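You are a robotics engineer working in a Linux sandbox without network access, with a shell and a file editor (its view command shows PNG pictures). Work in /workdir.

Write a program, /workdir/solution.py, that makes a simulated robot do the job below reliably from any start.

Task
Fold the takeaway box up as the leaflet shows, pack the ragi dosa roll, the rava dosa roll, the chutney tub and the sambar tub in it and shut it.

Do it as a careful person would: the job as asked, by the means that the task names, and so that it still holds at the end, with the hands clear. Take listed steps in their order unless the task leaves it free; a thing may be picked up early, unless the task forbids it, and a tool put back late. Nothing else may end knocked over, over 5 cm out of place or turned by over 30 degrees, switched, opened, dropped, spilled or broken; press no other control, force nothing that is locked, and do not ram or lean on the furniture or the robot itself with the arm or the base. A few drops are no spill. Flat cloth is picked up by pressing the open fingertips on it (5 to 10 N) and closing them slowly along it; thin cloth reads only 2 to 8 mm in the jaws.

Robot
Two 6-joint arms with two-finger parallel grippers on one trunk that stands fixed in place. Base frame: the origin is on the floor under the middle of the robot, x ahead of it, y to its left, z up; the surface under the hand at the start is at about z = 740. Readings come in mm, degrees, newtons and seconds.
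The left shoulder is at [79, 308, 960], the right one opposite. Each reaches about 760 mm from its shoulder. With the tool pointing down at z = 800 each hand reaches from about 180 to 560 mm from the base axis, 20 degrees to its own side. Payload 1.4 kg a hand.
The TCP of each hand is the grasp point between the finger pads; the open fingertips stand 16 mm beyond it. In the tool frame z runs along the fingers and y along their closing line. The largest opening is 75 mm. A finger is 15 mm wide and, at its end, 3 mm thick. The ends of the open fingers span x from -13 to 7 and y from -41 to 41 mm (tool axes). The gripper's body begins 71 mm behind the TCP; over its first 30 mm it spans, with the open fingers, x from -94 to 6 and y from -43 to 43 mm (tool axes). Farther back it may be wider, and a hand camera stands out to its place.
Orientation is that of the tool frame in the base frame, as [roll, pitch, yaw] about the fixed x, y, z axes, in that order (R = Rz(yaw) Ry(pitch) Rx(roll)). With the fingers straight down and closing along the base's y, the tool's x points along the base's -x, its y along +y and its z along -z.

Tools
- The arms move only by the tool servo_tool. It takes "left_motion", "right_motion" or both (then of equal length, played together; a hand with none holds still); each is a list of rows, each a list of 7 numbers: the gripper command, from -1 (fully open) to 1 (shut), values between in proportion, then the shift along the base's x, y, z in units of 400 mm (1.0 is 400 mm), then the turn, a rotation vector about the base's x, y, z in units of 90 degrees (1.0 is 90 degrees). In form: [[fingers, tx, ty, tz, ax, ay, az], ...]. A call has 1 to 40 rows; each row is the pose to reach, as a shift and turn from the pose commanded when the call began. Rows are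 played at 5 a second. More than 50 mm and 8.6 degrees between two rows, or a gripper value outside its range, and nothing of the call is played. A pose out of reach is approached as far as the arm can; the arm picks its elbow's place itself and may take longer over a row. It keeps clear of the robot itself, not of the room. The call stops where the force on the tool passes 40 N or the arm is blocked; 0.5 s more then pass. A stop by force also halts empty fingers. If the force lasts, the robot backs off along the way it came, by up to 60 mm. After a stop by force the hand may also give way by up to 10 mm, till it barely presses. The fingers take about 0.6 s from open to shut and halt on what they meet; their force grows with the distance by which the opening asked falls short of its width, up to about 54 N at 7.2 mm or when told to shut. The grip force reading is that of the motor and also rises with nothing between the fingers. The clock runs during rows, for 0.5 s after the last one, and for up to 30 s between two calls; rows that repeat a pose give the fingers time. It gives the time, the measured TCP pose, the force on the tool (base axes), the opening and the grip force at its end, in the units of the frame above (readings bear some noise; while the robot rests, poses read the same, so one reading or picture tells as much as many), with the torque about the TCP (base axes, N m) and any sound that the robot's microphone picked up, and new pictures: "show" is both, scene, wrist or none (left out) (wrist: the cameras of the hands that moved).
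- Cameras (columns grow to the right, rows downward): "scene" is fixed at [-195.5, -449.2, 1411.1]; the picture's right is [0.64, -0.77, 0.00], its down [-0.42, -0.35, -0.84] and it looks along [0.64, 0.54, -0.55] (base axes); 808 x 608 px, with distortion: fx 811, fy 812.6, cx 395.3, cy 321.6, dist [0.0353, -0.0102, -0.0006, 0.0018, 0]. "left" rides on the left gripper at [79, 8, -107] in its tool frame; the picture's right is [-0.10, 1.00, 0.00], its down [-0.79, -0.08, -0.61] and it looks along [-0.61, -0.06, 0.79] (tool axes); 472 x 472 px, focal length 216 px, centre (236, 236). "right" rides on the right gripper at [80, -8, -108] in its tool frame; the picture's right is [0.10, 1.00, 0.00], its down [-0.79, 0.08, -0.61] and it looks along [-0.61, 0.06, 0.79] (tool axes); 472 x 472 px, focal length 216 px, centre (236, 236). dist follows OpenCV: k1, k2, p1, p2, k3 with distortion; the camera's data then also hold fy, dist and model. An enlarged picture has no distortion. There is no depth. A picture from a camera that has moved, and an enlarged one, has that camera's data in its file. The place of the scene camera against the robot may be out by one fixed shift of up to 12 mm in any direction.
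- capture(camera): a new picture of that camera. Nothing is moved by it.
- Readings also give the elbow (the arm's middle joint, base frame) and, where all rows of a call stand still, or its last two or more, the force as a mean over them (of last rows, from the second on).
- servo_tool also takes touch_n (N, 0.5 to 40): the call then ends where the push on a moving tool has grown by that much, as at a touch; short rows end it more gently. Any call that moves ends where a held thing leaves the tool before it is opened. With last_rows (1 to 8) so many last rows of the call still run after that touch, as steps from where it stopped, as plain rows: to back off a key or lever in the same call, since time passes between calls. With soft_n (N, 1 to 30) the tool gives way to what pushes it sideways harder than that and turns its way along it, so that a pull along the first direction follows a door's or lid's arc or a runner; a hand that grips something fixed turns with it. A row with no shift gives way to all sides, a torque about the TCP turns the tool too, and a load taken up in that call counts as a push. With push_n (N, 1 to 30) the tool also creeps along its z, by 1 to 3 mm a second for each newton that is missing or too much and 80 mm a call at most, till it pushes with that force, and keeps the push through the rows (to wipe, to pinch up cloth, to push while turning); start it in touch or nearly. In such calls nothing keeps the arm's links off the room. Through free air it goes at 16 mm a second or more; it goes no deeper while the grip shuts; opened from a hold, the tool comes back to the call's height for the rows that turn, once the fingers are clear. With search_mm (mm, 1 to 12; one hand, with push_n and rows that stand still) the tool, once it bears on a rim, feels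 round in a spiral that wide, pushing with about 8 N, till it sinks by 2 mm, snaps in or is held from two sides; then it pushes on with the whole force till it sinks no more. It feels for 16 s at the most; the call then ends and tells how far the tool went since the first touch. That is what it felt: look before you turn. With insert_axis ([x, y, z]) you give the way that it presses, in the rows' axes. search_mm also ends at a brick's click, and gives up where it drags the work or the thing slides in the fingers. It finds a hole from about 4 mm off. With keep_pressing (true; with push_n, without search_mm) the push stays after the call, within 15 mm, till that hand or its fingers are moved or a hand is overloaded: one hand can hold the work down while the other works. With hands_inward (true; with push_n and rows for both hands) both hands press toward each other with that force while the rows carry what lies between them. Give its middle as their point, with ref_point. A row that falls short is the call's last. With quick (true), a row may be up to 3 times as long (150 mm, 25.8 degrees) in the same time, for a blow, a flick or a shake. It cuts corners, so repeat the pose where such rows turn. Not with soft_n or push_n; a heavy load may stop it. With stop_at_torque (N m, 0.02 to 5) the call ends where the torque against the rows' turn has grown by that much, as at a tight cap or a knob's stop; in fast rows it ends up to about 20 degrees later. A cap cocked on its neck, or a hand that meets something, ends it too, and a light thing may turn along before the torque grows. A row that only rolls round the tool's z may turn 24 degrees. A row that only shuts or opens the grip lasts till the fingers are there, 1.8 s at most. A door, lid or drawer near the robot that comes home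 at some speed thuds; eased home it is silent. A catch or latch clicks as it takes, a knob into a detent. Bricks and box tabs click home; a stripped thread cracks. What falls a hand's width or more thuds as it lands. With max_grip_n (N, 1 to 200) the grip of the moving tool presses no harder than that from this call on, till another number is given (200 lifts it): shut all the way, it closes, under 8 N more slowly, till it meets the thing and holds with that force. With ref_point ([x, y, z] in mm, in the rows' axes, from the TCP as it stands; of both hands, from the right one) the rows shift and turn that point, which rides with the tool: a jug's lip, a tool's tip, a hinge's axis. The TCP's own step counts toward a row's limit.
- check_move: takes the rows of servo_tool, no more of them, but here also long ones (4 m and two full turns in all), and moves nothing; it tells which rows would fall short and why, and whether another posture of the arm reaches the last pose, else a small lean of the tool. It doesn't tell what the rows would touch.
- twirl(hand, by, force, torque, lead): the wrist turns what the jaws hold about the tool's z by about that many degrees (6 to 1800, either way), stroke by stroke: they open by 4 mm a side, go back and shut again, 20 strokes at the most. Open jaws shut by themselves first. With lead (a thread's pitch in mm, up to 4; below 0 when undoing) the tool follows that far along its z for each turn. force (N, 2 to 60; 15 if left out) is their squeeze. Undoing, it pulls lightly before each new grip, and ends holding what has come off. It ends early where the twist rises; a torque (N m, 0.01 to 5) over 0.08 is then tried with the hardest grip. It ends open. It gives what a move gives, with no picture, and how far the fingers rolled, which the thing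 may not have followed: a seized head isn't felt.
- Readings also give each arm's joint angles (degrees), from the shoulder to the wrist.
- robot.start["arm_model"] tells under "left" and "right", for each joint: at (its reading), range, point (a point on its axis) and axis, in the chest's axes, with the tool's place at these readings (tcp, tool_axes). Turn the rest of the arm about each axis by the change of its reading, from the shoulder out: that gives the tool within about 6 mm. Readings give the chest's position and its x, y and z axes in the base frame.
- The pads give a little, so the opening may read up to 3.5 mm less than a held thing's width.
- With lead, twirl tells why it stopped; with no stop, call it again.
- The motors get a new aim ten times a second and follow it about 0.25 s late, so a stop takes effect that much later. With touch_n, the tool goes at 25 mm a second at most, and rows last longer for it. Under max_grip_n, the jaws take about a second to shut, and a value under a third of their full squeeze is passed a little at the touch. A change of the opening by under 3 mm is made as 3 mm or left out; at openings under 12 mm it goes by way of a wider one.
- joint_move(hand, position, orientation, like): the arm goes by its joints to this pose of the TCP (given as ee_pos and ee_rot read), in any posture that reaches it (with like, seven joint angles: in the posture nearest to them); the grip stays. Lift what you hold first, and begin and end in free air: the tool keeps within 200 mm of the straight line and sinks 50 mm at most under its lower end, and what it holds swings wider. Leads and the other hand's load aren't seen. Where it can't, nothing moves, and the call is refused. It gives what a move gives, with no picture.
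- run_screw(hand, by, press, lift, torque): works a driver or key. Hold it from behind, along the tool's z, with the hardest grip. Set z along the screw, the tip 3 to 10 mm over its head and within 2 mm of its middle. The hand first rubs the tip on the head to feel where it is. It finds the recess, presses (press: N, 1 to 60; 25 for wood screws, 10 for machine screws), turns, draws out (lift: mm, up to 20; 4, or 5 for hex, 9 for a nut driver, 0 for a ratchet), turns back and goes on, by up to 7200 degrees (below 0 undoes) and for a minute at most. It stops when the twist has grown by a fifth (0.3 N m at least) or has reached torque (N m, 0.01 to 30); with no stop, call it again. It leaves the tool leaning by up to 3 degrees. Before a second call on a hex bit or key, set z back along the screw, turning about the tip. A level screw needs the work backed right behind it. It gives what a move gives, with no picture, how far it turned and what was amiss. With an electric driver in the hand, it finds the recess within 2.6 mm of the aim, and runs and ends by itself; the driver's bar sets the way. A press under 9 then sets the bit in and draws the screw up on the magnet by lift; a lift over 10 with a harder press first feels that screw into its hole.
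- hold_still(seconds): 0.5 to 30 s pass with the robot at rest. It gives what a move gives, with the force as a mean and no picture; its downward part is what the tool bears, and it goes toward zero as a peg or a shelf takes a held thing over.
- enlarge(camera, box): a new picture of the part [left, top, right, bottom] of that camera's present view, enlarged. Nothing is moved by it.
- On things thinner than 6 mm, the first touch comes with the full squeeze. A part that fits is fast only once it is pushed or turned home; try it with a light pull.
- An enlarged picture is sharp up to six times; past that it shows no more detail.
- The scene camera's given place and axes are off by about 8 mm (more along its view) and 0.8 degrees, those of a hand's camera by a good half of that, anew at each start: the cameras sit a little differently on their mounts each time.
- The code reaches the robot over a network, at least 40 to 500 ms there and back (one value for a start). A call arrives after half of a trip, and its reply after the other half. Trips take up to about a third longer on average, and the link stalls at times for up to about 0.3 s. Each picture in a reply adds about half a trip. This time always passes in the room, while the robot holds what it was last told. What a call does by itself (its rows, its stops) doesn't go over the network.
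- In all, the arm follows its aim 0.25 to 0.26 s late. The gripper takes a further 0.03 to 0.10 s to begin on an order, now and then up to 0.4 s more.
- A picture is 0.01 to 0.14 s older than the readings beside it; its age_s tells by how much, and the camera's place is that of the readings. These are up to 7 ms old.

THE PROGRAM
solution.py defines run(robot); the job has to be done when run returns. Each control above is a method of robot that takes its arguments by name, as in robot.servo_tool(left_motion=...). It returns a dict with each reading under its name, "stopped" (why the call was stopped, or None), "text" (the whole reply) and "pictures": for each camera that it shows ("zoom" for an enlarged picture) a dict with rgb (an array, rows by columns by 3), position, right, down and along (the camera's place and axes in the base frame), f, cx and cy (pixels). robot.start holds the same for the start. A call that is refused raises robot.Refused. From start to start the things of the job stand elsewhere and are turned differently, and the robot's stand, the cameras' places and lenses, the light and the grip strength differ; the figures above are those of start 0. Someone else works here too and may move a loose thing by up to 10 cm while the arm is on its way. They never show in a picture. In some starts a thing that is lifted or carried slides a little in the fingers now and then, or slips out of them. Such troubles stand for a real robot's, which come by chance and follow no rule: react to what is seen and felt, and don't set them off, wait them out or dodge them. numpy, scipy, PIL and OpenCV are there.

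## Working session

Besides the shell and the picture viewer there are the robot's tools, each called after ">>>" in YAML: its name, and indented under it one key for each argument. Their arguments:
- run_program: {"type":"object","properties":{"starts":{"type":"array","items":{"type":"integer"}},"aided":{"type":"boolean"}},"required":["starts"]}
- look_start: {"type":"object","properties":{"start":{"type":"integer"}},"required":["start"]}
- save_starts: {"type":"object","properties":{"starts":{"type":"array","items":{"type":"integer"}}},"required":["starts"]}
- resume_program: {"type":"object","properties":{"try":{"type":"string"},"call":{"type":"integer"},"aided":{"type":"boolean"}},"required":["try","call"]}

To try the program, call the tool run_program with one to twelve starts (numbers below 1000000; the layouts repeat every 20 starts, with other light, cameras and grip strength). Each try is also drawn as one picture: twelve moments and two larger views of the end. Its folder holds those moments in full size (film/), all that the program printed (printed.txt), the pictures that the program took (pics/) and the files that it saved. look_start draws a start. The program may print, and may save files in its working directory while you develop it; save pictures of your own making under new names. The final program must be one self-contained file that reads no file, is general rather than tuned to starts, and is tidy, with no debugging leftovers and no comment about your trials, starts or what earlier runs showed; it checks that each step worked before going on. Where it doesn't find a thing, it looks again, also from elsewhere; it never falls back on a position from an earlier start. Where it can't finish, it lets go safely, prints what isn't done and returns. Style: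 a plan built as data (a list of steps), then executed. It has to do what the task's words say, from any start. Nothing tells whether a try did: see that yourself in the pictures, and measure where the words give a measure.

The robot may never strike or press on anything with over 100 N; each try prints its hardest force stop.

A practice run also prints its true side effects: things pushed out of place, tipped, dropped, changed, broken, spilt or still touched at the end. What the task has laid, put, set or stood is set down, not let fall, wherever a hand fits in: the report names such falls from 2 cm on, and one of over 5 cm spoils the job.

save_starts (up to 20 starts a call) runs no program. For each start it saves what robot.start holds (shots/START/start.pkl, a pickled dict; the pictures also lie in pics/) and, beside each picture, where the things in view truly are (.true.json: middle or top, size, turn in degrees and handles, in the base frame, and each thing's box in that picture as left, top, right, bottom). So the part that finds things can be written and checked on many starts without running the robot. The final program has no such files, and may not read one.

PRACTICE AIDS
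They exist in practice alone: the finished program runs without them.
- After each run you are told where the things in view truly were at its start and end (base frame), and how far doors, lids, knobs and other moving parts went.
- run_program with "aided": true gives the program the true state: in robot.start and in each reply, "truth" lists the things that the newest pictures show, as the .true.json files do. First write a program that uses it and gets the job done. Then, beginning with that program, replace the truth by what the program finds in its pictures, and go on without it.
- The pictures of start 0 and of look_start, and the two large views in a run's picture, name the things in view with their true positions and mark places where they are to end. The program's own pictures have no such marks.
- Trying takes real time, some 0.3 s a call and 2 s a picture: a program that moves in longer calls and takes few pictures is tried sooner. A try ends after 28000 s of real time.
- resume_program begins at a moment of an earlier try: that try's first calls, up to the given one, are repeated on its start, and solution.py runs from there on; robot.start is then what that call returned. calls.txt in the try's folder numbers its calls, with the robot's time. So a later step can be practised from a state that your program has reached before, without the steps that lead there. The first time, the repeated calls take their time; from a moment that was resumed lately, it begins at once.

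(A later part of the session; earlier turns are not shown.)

```bash
cd /workdir; ls; wc -l s/*.py; ls runs | tail -15; cat mk.sh
```

```text
__pycache__
exp.py
log.pkl
mk.sh
old
ops.py
pics
runs
s
s_bak1
s_bak10
s_bak2
s_bak3
s_bak4
s_bak5
s_bak6
s_bak7
s_bak8
s_bak9
shots
solution.py
src
start0
tmp
   192 s/a_kin.py
   103 s/b_box.py
   141 s/c_arms.py
   410 s/d_eyes.py
   422 s/e_cell.py
   837 s/f_ops.py
   126 s/g_plan.py
    82 s/z_dev.py
  2313 total
085_start115
085_start117
085_start118
086_start100
086_start104
086_start112
086_start115
086_start118
086_start122
086_start123
086_start127
086_start129
086_start133
086_start137
086_start139
#!/bin/sh
# mk.sh: development build; mk.sh final: the program without its development aids
cd /workdir
if [ "$1" = final ]; then
  cat s/a_kin.py s/b_box.py s/c_arms.py s/d_eyes.py s/e_cell.py s/f_ops.py s/g_plan.py | grep -vE '^\s*(note|note_box|note_state|trace)\(' > solution.py
else
  cat s/a_kin.py s/b_box.py s/c_arms.py s/d_eyes.py s/e_cell.py s/f_ops.py s/g_plan.py exp.py s/z_dev.py > solution.py
fi
python3 -m py_compile solution.py
```

```bash
cd /workdir; cat s/g_plan.py; cat s/e_cell.py
```

```text
# ---------------------------------------------------------------- the plan

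# A step works on its parts, in the order that suits the hands, till each one's progress has reached the aim.
# If that fails in so many tries, the least will do. place: where the box had best stand, front wall to the left.
# undone: tells whether later work has spoilt the step, so that it has to be done again.
Step = collections.namedtuple("Step", "what work parts progress aim least tries place undone", defaults=[lambda cell: False])
SETBACKS = 5  # how often the plan may go back


def angle(cell, name):
    return cell.box.angles[name]


def front_rolled(cell, name):
    rolled = min(cell.box.angles[crease] + 15 * (crease != "front wall") for crease in FRONT_CREASES)
    return rolled if cell.arms.clicks >= 2 else min(rolled, 82)


def back_raised(cell, name):
    return min(cell.box.angles["back wall"], cell.box.angles["lid"] + 12)


def back_fell(cell):
    return angle(cell, "back wall") < 20 and not cell.packed


def lid_lowered(cell, name):
    angles = cell.box.angles
    allowance = 10 * (lid_turn(cell.box) > 143)  # so far down, a wing is hard to see, and splayed wide unless it is inside
    return min(angles["back wall"] + 8, angles["lid"] + 36, *(angles[name] + allowance for name in panels("wing")))


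def lid_sprang_up(cell):
    return lid_turn(cell.box) < 160 and lid_lowered(cell, "lid") < 76


def lid_shut(cell, name):
    total = lid_turn(cell.box)
    allowance = np.clip(6 * (total - 171), 20, 45)  # the lower the lid, the flatter what is left outside has to lie
    return min(total - 90, *(cell.box.angles[name] + allowance for name in ("lid flap", *panels("wing"))))


def packed(cell, name):
    return -misplacement(cell, name)


def panels(ending):
    return [name for name in NAMES if name.endswith(ending)]


PLAN = [
    Step("stand the side walls up", SideFold, panels("side"), angle, 84, 78, 9, (390, 40, 170)),
    Step("fold the four ears in", ear_fold, panels("ear"), angle, 82, 76, 7, (390, 40, 180)),
    Step("roll the front wall over the ears", FrontFold, ["front wall"], front_rolled, 84, 80, 8, (390, 40, 180)),
    Step("raise the back wall and the lid", BackFold, ["back wall"], back_raised, 32, 18, 5, (390, 100, 180), back_fell),
    Step("fold the lid's wings", wing_fold, panels("wing"), angle, 62, 52, 7, (365, 0, 270)),
    Step("fold the lid's flap", flap_fold, ["lid flap"], angle, 60, 50, 7, (365, 0, 270)),
    *(Step(f"pack the {name}", pack, [name], packed, -11, -22, 7, (365, 0, 270)) for name in PLACES),
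    Step("lower the lid, wings inside", Lower, ["lid"], lid_lowered, 83, 80, 7, (385, 0, 268), lid_sprang_up),
    Step("shut the lid, flap inside", Shut, ["lid"], lid_shut, 87, 84, 7, None),
]


def carry_out(cell, index):
    """Do a step of the plan, looking at the box after each try; tells with which step to go on."""
    step = PLAN[index]
    tries = dict.fromkeys(step.parts, step.tries)
    BARRED.update({hand: [] for hand in HANDS})
    while todo := [part for part in step.parts if tries[part] and step.progress(cell, part) < step.aim]:
        def best_work(box):
            return max(((step.work(cell, box, part), part) for part in todo), key=lambda pair: pair[0].margin)

        work, part, former, troubled = None, todo[0], cell.box, False
        note_state(cell, step.what)
        try:
            cell.retries = step.tries - tries[part]
            work, part = arrange(cell, best_work, step.place)
            cell.retries = step.tries - tries[part]
            work.run()
            cell.park()
        except Trouble as trouble:
            print(f"{part}: {trouble}")
            troubled = True
            cell.retreat()
        tries[part] -= 1
        try:
            cell.survey(work.loose if work else (), former, troubled or tries[part] < step.tries - 2)
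        except Trouble as trouble:
            print(f"looking at the box: {trouble}")
            cell.retreat()
            cell.survey(work.loose if work else (), former, True)
        if part in PLACES and part not in cell.loads():
            cell.seek(part)
        note(f"{cell.arms.reading['t']:.0f}s", AB(part), f"{step.progress(cell, part):.0f}", *([f"({TRUTH[part]['now']:.0f})"] if "now" in TRUTH.get(part, {}) else []), same_line=True)
        for earlier in range(index):
            if PLAN[earlier].undone(cell):
                return earlier
    if min(step.progress(cell, part) for part in step.parts) < step.least:
        raise Trouble("it did not come out as it should")
    return index + 1


def run(robot):
    cell, done, setbacks = Cell(robot), 0, 0
    try:
        for offset in SWEEPS:
            try:
                cell.explore(offset)
                break
            except Trouble as trouble:
                print(f"looking round: {trouble}")
                cell.retreat()
        else:
            raise Trouble("the things of the job were not found")
        cell.mirrored = abs(wrap(cell.box.yaw)) < 90
        while done < len(PLAN):
            before, done = done, carry_out(cell, done)
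            setbacks += done < before
            if setbacks > SETBACKS:
                raise Trouble("the work keeps coming undone")
        print("The box is folded, packed and shut.")
    except Trouble as trouble:
        cell.retreat()
        print(f"Stopped, as {trouble}. Not done: " + "; ".join(step.what for step in PLAN[done:]))

# ------------------------------------------------------------ the workplace

GOOD = 14.0  # margin with which a planned move counts as safe
STAND = 165.0  # the robot's stand reaches out this far over the table
UNSEEN = 530.0  # the hands go no farther out before the table has been seen
SWEEPS = (0, 60, -50)  # how far to the side the hands look the table over, time after time
SURE = 0.6  # how well a picture has to bear the box out


def fan(leans, azimuths=range(0, 360, 30), cameras=range(0, 360, 30)):
    """Tool axes that point down, or lean from that, in every direction."""
    ways = [(0, 0)] * (0 in leans) + [(lean, a) for lean in leans if lean for a in azimuths]
    lean, azimuth, camera = np.array([(*way, c) for way in ways for c in cameras], float).T
    return aim(mix(-UP, heading(azimuth), lean), heading(camera)), lean


class Cell:
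    """The robot, and what it knows of the table before it."""

    def __init__(self, robot):
        self.robot, self.arms = robot, Arms(robot)
        self.box, self.level, self.table_edge = None, TABLE, 0.0
        self.things, self.packed = {}, {}  # those on the table, and the (u, v, turn) of those in the box
        self.fixtures = np.array(list(itertools.product([UNSEEN], range(-700, 701, 20), TABLE + np.arange(0, 360, 20))))
        self.mirrored = False  # whether the blank lay with its front wall to the right
        self.cameras = {}  # each hand's tint and mount
        self.retries = 0  # how often the present piece of work has been tried in vain
        self.blind = []  # hands and postures from which the box was not recognised
        self.last_had = None  # where to look first for a thing that is neither among those on the table nor in the box

    def contents(self, box=None):
        box = box or self.box
        return {name: Thing(name, *box.at(u, v)[:2], box.yaw + yaw, TABLE + CARD) for name, (u, v, yaw) in self.packed.items()}

    def loads(self):
        return {**self.things, **self.contents()}

    def forget(self, name, place):
        self.things.pop(name, None), self.packed.pop(name, None)
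        self.last_had = np.r_[place[:2], TABLE]

    def clutter(self, *without):
        """Points on all that is neither the box nor in it."""
        return np.vstack([self.fixtures] + [thing.points for name, thing in self.things.items() if name not in without])

    def tree(self, box=None, without=()):
        box_points = [] if box is None else [box.points(without)]
        return cKDTree(np.vstack([self.clutter()] + box_points))

    def travel(self, hand, tip, R, width):
        self.arms.travel(hand, tip, R, width, self.tree(self.box), self.level)

    def park(self, *hands):
        for hand in hands or HANDS:
            if norm(self.arms.sent(hand)[0] - PARKED[hand][0]) > 5:
                self.travel(hand, *PARKED[hand], self.arms.jaws[hand])

    def vantage(self, hand, points, wanted, distances=(300, 360, 420), camera=180):
        """Bring a hand's camera to where it sees these points along a wanted direction; False if it can't."""
        R = np.tile(fan((0, 10, 20, 30, 40, 50), range(0, 360, 20))[0], (len(distances), 1, 1))
        distance = np.repeat(distances, len(R) // len(distances))
        sight = mix(R[..., 2], -R[..., 0], 11)
        eyes = (points.min(axis=0) + points.max(axis=0)) / 2 - times(distance, sight)
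        tips = eyes - R @ CAMERA
        balls, margin = body(hand, tips, R, OPEN)
        tree = cKDTree(np.vstack([self.tree(self.box).data, points]))
        room = np.minimum(arm_gap(balls, self.arms.balls(OTHER[hand])), clearance(balls, tree) - 15)
        margin = np.minimum(np.minimum(margin, room), tips[:, 2] - self.level - 60)
        x, y, z = np.moveaxis((points[::len(points) // 80 + 1] - eyes[:, None]) @ R, -1, 0)
        shown = ((x < 0.14 * z) & (x > -0.55 * z) & (np.abs(y) < 0.8 * z - 0.6 * x)).mean(axis=1)
        score = 80 * shown - 40 * norm(sight - wanted) + 4 * R[..., 0] @ heading(camera) - 0.08 * distance
        best = np.argmax(score + 10 * np.minimum(margin, 15))
        if margin[best] > 5:
            self.arms.travel(hand, tips[best], R[best], OPEN, tree, self.level)
        return margin[best] > 5

    def picture(self, hand):
        picture = self.robot.capture(camera=hand)["pictures"][hand]
        return picture, hand, self.arms.joints(hand), self.arms.balls(OTHER[hand])

    def look(self, hand):
        return View(*self.picture(hand), *self.cameras[hand])

    def sweep(self, offset):
        """Pictures of the whole table."""
        pictures = []
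        for hand, s in zip(HANDS, (1, -1)):
            self.park(OTHER[hand])
            for x, y in ((560, 430 + offset), (290, 430 + offset), (290, 110 + offset), (560, 110 + offset)):
                row = np.linspace([x, s * y - 300, TABLE], [x, s * y + 300, TABLE], 21)
                if self.vantage(hand, row, unit(row[10] - [230, s * (0.8 * y + 30), 1120]), (340 + 0.2 * x,)):
                    pictures.append(self.picture(hand))
        self.park()
        return pictures

    def explore(self, offset):
        """Find the blank, the things and the leaflet, and learn from the blank how cameras and joints are off."""
        self.box, pictures, views = None, self.sweep(offset), []
        for hand in HANDS:
            tint = tint_of([picture for picture, by, _, _ in pictures if by == hand])
            own = [picture for picture in pictures if picture[1] == hand]
            mounts = np.array([View(*picture, tint, np.zeros(3)).mount_error() for picture in own])
            self.cameras[hand] = tint, np.ma.median(np.ma.masked_invalid(mounts), axis=0).filled(0)
            views += [View(*picture, *self.cameras[hand]) for picture in own]
        card = [(from_above(views, lambda view: view.card - 0.5, TABLE), stencil(420, blank_shape))]
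        guess, found = match(card, range(0, 360, 5))[0], []
        for place in (guess, match(card, guess[2] + np.arange(150, 211, 5))[0]):
            box = calibrate(Box(*place, TABLE), views)
            found.append((likeness(box, views), box))
        self.box = calibrate(max(found, key=lambda pair: pair[0])[1], views)
        self.take_stock(views)
        for hand, s in zip(HANDS, (1, -1)):
            for azimuth, camera in ((-90, 90), (-20, 270)):
                if self.vantage(hand, self.box.points(), mix(-UP, heading(s * azimuth), 35), (280, 320), s * camera):
                    views.append(self.look(hand))
            self.park(hand)
        self.box = calibrate(self.box, views)
        if min(fits(self.box, view) for view in views) < SURE:
            raise Trouble("the pictures do not agree on where the blank lies")
        self.take_stock(views)

    def take_stock(self, views):
        missing = [name for name in LOOKS if not self.spot(name, views, 0.43)]
        known = np.vstack([self.box.points()] + [thing.points for thing in self.things.values()])
        self.table_edge, self.fixtures = read_table(views, known)
        if missing:
            raise Trouble(f"the {missing[0]} is not to be seen")

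    def spot(self, name, views, least=0.5):
        """Note where the pictures show a thing, on the table or in the box; False if they don't."""
        known = self.loads()
        place, score = spot(name, views, [known[other].foot[:2] for other in known if other != name and "platter" not in (name, other)])
        note("spot", name[:4], place, round(float(score), 2), quiet=True)
        if score < least:
            return False
        box, platter = self.box, self.things.get("platter")
        u, v, _ = (np.r_[place[:2], TABLE] - box.origin) @ np.column_stack([box.U, box.V, UP])
        self.things.pop(name, None), self.packed.pop(name, None)
        if abs(u) < SIDE_U and abs(v) < END_V and box.angles["inner wall"] > 60:
            self.packed[name] = u, v, place[2] - box.yaw
        else:
            on_platter = name != "platter" and platter and norm(place[:2] - platter.foot[:2]) < 70
            self.things[name] = Thing(name, *place, TABLE + (4 if on_platter else 0))
        return True

    def seek(self, name):
        """Look for a thing from above: where it was last had, then all over the table."""
        points = self.last_had + 110 * heading(np.arange(0, 360, 30))
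        for hand in sorted(HANDS, key=lambda hand: norm(self.last_had - SHOULDER[hand])):
            found = self.vantage(hand, points, -UP, (290, 340)) and self.spot(name, [self.look(hand)])
            self.park(hand)
            if found:
                return
        for offset in SWEEPS:
            if self.spot(name, [View(*picture, *self.cameras[picture[1]]) for picture in self.sweep(offset)], 0.43):
                return
        raise Trouble(f"the {name} is not to be seen")

    def survey(self, loose=(), former=None, thorough=False):
        """Look the box over from both sides, and from farther off if it is not as expected or things went wrong.

        former: the box before the last piece of work, which may have come to nothing.
        """
        guesses, views = [self.box] + ([former.moved(*self.box.place)] if former else []), []
        for distances, lean in (((300, 360, 420), 30), ((440,), 12), ((400,), 45)):
            for hand in HANDS:
                toward = unit((self.box.origin - SHOULDER[hand]) * [0.4, 1, 0])
                if self.vantage(hand, np.vstack([box.points() for box in guesses]), mix(-UP, toward, lean), distances):
                    views.append(self.look(hand))
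                self.park(hand)
            if thorough and lean == 30:
                continue
            self.box = find_again(guesses, views, loose)
            note_box("survey", self, views)
            support = [fits(self.box, view) for view in views] or [0]
            if min(support) > 0.75:
                break
            locked = min(guesses[0].angles[name] for name in FRONT_CREASES) > 75
            guesses, loose = guesses + [self.box], [*loose, *(LID_CREASES if locked else ALL_CREASES)]
        if np.mean(support) < SURE + 0.05:
            self.box = guesses[0]
            raise Trouble("the box cannot be made out")
        for name in PLACES:
            if self.box.angles["back wall"] > 25 and self.box.angles["lid"] < 50:
                self.spot(name, views)

    def confirm(self, hand, *loose, held=None, sure=SURE):
        """See from where a hand stands now just how the box lies to it."""
        for _ in range(2):
            fit, box, bias = self.recognise(self.look(hand), loose, held)
            if fit >= sure - 0.04 * min(self.retries, 4) and norm(box.origin - self.box.origin) < 30:
                self.box, self.arms.bias[hand] = box, bias
                return
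            self.arms.go(hand, (None,), rest=4, carrying=held is not None)
        self.blind.append((hand, self.arms.command[hand]))
        raise Trouble("the box is not where it was")

    def recognise(self, view, loose, held):
        """How well the box fits one picture, the box so fitted, and the error of the camera's place."""
        others = [thing.points for thing in self.contents().values() if self.box.angles["lid"] < 50]
        view.hide(np.vstack(others + [view.eye if held is None else held]), 10)
        found = []
        for sprung in [[]] + [[{name: self.box.angles[name] + np.arange(-27, 10, 3)} for name in loose]] * bool(loose):
            view.shift(-view.error)
            box = refine(scan(self.box, [view], sprung), [view], (12, 9, 7, 5, 4, 3), dict.fromkeys(loose, 4.0), drift=10)
            note_box("confirm", self, [view], box)
            found.append((fits(box, view) - 0.08 * len(found), box, view.error[3:]))
            if found[0][0] > 0.75:
                break
        return max(found, key=lambda option: option[0])

    def retreat(self):
        """Let go, take both hands away from whatever they are at, and park them."""
        arms, tree = self.arms, self.tree(self.box)
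        for hand in sorted(HANDS, key=lambda hand: -arms.pose(hand)[0][2]):
            tip, R = arms.pose(hand)
            gripping = arms.grip(hand) > 1 and arms.width(hand) > 0.8
            width = min(arms.width(hand) + 26 * gripping, OPEN)
            ways = unit([-R[:, 2], UP - R[:, 2], UP, *(UP + heading(a) for a in range(0, 360, 45))])
            balls, margin = body(hand, tip + times([[25], [50], [75]], ways), R * np.ones((3, len(ways), 1, 1)), width)
            room = np.minimum(clearance(balls, tree), arm_gap(balls, arms.balls(OTHER[hand]))).clip(max=25).mean(axis=0)
            if not gripping and clearance(body(hand, tip, R, width)[0], tree) > 40 and tip[2] > self.level + 60:
                continue
            for way in ways[np.argsort(-room - 3 * np.minimum(margin.min(axis=0), 0) + np.arange(len(ways)).clip(max=3) * 2)][:4]:
                with contextlib.suppress(Trouble):
                    arms.go(hand, (arms.pose(hand)[0], R, width), step=15, rest=3, max_grip_n=200)
                    arms.go(hand, (tip + 75 * way,), step=15)
                    break
        for hand in HANDS * 2:
            with contextlib.suppress(Trouble):
                self.park(hand)
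        while self.blind:
            hand, posture = self.blind.pop()
            BARRED[hand].append(posture)

    def free(self, box, poses):
        """Room round the box at each of these (x, y, yaw), and whether the table bears it there."""
        local = (box.points()[::5] - box.origin) @ np.column_stack([box.U, box.V, UP])
        x, y, yaw = np.asarray(poses, float).T
        tree, room = self.tree(), np.full(len(x), 30.0)
        for u, v, z in local:
            points = np.c_[x + u * cos(yaw) - v * sin(yaw), y + u * sin(yaw) + v * cos(yaw), np.full(len(x), self.level + z)]
            room = np.minimum.reduce([room, tree.query(points, distance_upper_bound=30)[0], points[:, 0] - STAND + 60 * (z < 15)])
        borne = x - SIDE_U * np.abs(cos(yaw)) - END_V * np.abs(sin(yaw)) - self.table_edge + 30
        return np.minimum(room, borne)


def judge(hand, tips, R, widths, forces, tree):
    """Balls that a hand sweeps in a piece of work, as it is and as it is commanded, and its least margin."""
    balls, margin = body(hand, tips, R, widths)
    aimed, aimed_margin = body(hand, *pushing(hand, tips, R, forces), widths)
    least = min(margin.min(), aimed_margin.min() + 8, clearance(balls, tree).min() * 2)
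    return np.concatenate([balls, aimed]), least


class Hold:
    """One hand's shut fingers pressing the box to the table, or standing as a stop for it, while the other works."""
    AXES, LEANS = fan((0, 15, 28, 40))
    HOVER = 85

    def __init__(self, cell, box, hand, spots, work, weight, later=(), push=0 * UP, facing=0 * UP):
        """facing: for a stop, the way from it to the box."""
        self.cell, self.hand, self.weight, self.box, self.aside = cell, hand, weight, box, -10 * facing
        tips = np.repeat(box.at(*np.transpose(spots), CARD * (1 - norm(facing))), len(self.AXES), axis=0)
        R = np.tile(self.AXES, (len(spots), 1, 1))
        tips += times(overhang(R), UP)
        balls = body(hand, tips, R, 0)[0]
        over = np.maximum(balls[..., 2] - cell.level - WALL - CARD, 0)
        girth = np.sqrt(np.maximum(RADII ** 2 - over ** 2, 0))
        back = np.maximum(overhang(R, facing), np.max(((balls - tips[:, None]) @ facing + girth) * (girth > 0), axis=1))
        tips -= times(back, facing)
        cost = np.tile(self.LEANS, len(spots)) * 0.3 + np.repeat(np.arange(len(spots)), len(self.AXES)) + 0.4 * back * norm(facing)
        balls, margin = body(hand, tips, R, 0)
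        self.margin = -100.0
        keep = margin > 0
        if not keep.any():
            return
        tips, R, cost, balls, margin = tips[keep], R[keep], cost[keep], balls[keep], margin[keep]
        aimed_tips, aimed_R = pushing(hand, tips, R, -weight * UP - push)
        aimed, aimed_margin = body(hand, aimed_tips, aimed_R, 0)
        tree = cKDTree(np.vstack([cell.clutter()] + [state.points(without=("base",)) for state in (box, *later)]))
        margin = np.minimum(margin + 10, aimed_margin + 15)
        for lift in (45, self.HOVER):
            margin = np.minimum(margin, 3 * body(hand, tips + self.aside + UP * lift, R, 0)[1] + 3)
        for sweep in (balls, aimed):
            margin[margin > 0] = np.minimum(margin[margin > 0], arm_gap(sweep[margin > 0], work) + 10)
        for lift in (0, 30, 60, self.HOVER):
            margin[margin > 0] = np.minimum(margin[margin > 0], 2 * clearance(balls[margin > 0] + self.aside + UP * lift, tree, True))
        best = np.argmax(np.minimum(margin, 26) - cost - 0.12 * norm(aimed_tips - tips) - 100 * (margin <= 0))
        self.margin, self.tip, self.R = margin[best], tips[best], R[best]

    def against(self, push):
        """The row that holds the box against the other hand's push."""
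        return pushing(self.hand, self.tip, self.R, -self.weight * UP - 0.6 * push * [1, 1, 0])

    def down(self, sure=SURE):
        cell, hand = self.cell, self.hand
        cell.travel(hand, self.tip + self.aside + UP * self.HOVER, self.R, 0)
        cell.confirm(hand, sure=sure)
        shift, spin = self.box.change_to(cell.box)
        tip = spin @ self.tip + shift
        cell.arms.go(hand, (tip + self.aside + UP * 40,), (tip + self.aside + UP * 8,), (tip + UP * 8,), step=16)
        cell.arms.go(hand, pushing(hand, tip - UP * 2, self.R, -7 * UP), step=5, rest=1)
        self.tip = cell.arms.pose(hand)[0]
        cell.arms.go(hand, self.against(0 * UP), step=8)

    def off(self):
        self.cell.park(OTHER[self.hand])
        tip = self.cell.arms.pose(self.hand)[0]
        self.cell.arms.go(self.hand, (tip, self.R), (tip + UP * 8,), (tip + self.aside + UP * 10,), (tip + self.aside + UP * self.HOVER,), step=16)


class Lane:
    """The upright plane across a crease, in which a hand pushes a panel over: x runs inward, z up."""

    def __init__(self, cell, hand, crease, inward, camera):
        self.cell, self.hand, self.crease, self.inward = cell, hand, crease, inward
        self.camera, self.hold = camera, None
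        self.drag = 0.0  # the push that it takes to lower the hand through free air

    def point(self, x, z):
        return self.crease + times(x, self.inward) + times(z, UP)

    def pose(self, x, z, lean, width, finger=-1):
        """The hand's pose with its outer (-1) or inner (1) finger at a point."""
        R = aim(mix(-UP, self.inward, lean), self.camera * np.cross(self.inward, UP))
        return self.point(x, z) - times(finger * width / 2, mix(self.inward, UP, lean)), R

    def judge(self, rows, tree):
        """Rate rows of (x, z, lean, opening, push inward, push up)."""
        x, z, lean, width, push, lift = np.array(rows, float).T
        return judge(self.hand, *self.pose(x, z, lean, width), width, times(push, self.inward) + times(lift, UP), tree)

    def finger(self, finger=-1):
        tip, R = self.cell.arms.pose(self.hand)
        return tip + finger * R[:, 1] * np.sign(R[:, 1] @ self.inward) * self.cell.arms.width(self.hand) / 2

    def where(self, finger=-1):
        offset = self.finger(finger) - self.crease
        return np.array([offset @ self.inward, offset[2]])

    def felt(self, finger=-1):
        force = self.cell.arms.force(self.hand, self.finger(finger))
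        return np.array([force @ self.inward, force[2] + self.drag])

    def stroke(self, rows, finger=-1, step=9, rest=0, **options):
        """Go through rows of (x, z, lean, opening, push inward, push up) in one go."""
        forces = [self.inward * row[4] + UP * (row[5] - self.drag) for row in rows]
        paths = {self.hand: [(*pushing(self.hand, *self.pose(*row[:4], finger), force, self.point(*row[:2])), row[3])
                             for row, force in zip(rows, forces)]}
        if self.hold:
            paths[self.hold.hand] = [self.hold.against(force) for force in forces]
        self.cell.arms.move(paths, step, rest, **options)
        trace(self, finger)

    def put(self, x, z, lean, width, force=(0, 0), **options):
        self.stroke([(x, z, lean, width, *force)], **options)

    def track(self, x, z, lean, width, least, most, finger=-1, rest=0):
        """Go to a point, making up for the force met so far, within bounds."""
        self.put(x, z, lean, width, np.clip(self.felt(finger), least, most), finger=finger, rest=rest)

    def feel_table(self, x, lean, width):
        """Lower the outer finger to the table, and count heights from there."""
        below = overhang(self.pose(x, 0, lean, width)[1]) * (width == 0)
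        self.put(x, below + 23, lean, width, step=20)
        readings = []
        for z in below + np.arange(18, -17, -2):
            self.put(x, z, lean, width, rest=1)
            readings.append((self.where()[1] - z, -self.felt()[1]))
            lag, push = readings[-1] - np.median(readings, axis=0)
            if lag > 1.3 and push > 3:
                break
        self.crease = self.crease + UP * (self.where()[1] - below)
        self.drag = np.median(readings, axis=0)[1]


class WallGrip:
    """A hand gripping a standing wall, to shift or tilt the box by it."""

    def __init__(self, cell, box, hands, walls, motion, work=None):
        """motion: the turns and shifts, as (R, t), that the box is to go through."""
        self.cell, self.margin, best = cell, -100.0, -1e9
        turns, shifts = map(np.array, zip(*motion))
        for wall, along in walls:
            _, crease, away, _ = PANELS[wall]
            flat = np.add(crease, np.multiply(away, 28)) + along * np.abs(away[::-1])
            tip = box.on(wall, flat) if wall != "front wall" else box.at(along, -EAR_V, 27)
            line = box.U * away[1] - box.V * away[0]
            tree = cell.tree(box, without=(wall, "wall top", "inner wall") if wall == "front wall" else (wall,))
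            for hand, camera, lean in itertools.product(hands, (1, -1), (0, 15, -15, 30, -30)):
                R = aim(mix(-UP, line, lean), camera * line)
                before, margin = body(hand, tip - np.outer((0, 30, 65), R[:, 2]), R * np.ones((3, 1, 1)), 44)
                balls, on_way = body(hand, turns @ tip + shifts, turns @ R, 10)
                after = body(hand, turns[-1] @ (tip - 60 * R[:, 2]) + shifts[-1], turns[-1] @ R, 30)[1]
                margin = min(margin.min(), on_way.min(), after)
                if margin < 0:
                    continue
                others = body(OTHER[hand], *PARKED[OTHER[hand]], OPEN)[0] if work is None else work
                margin = min(margin + 5, arm_gap(balls, others).min() + 10, 2 * clearance(before, tree).min() + 10)
                score = min(margin, 30) - 0.25 * abs(lean) - 0.02 * abs(along)
                if score > best:
                    best, self.margin, self.hand, self.tip, self.R, self.box = score, margin, hand, tip, R, box
                    self.thickness = 9 if wall == "front wall" else CARD

    def take(self):
        cell, hand = self.cell, self.hand
        cell.travel(hand, self.tip - 65 * self.R[:, 2], self.R, 44)
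        cell.confirm(hand)
        shift, spin = self.box.change_to(cell.box)
        self.tip, self.R = spin @ self.tip + shift, spin @ self.R
        cell.arms.go(hand, (self.tip - 50 * self.R[:, 2], self.R), (self.tip,), step=25)
        cell.arms.go(hand, (None, None, 0), rest=3)
        if not 0.8 < cell.arms.width(hand) < self.thickness + 4:
            raise Trouble("the wall is not in the jaws")

    def let_go(self):
        tip, R = self.cell.arms.sent(self.hand)
        self.cell.arms.go(self.hand, (tip, R, 32), rest=2)
        self.cell.arms.go(self.hand, (tip - 65 * R[:, 2],), step=25)
```

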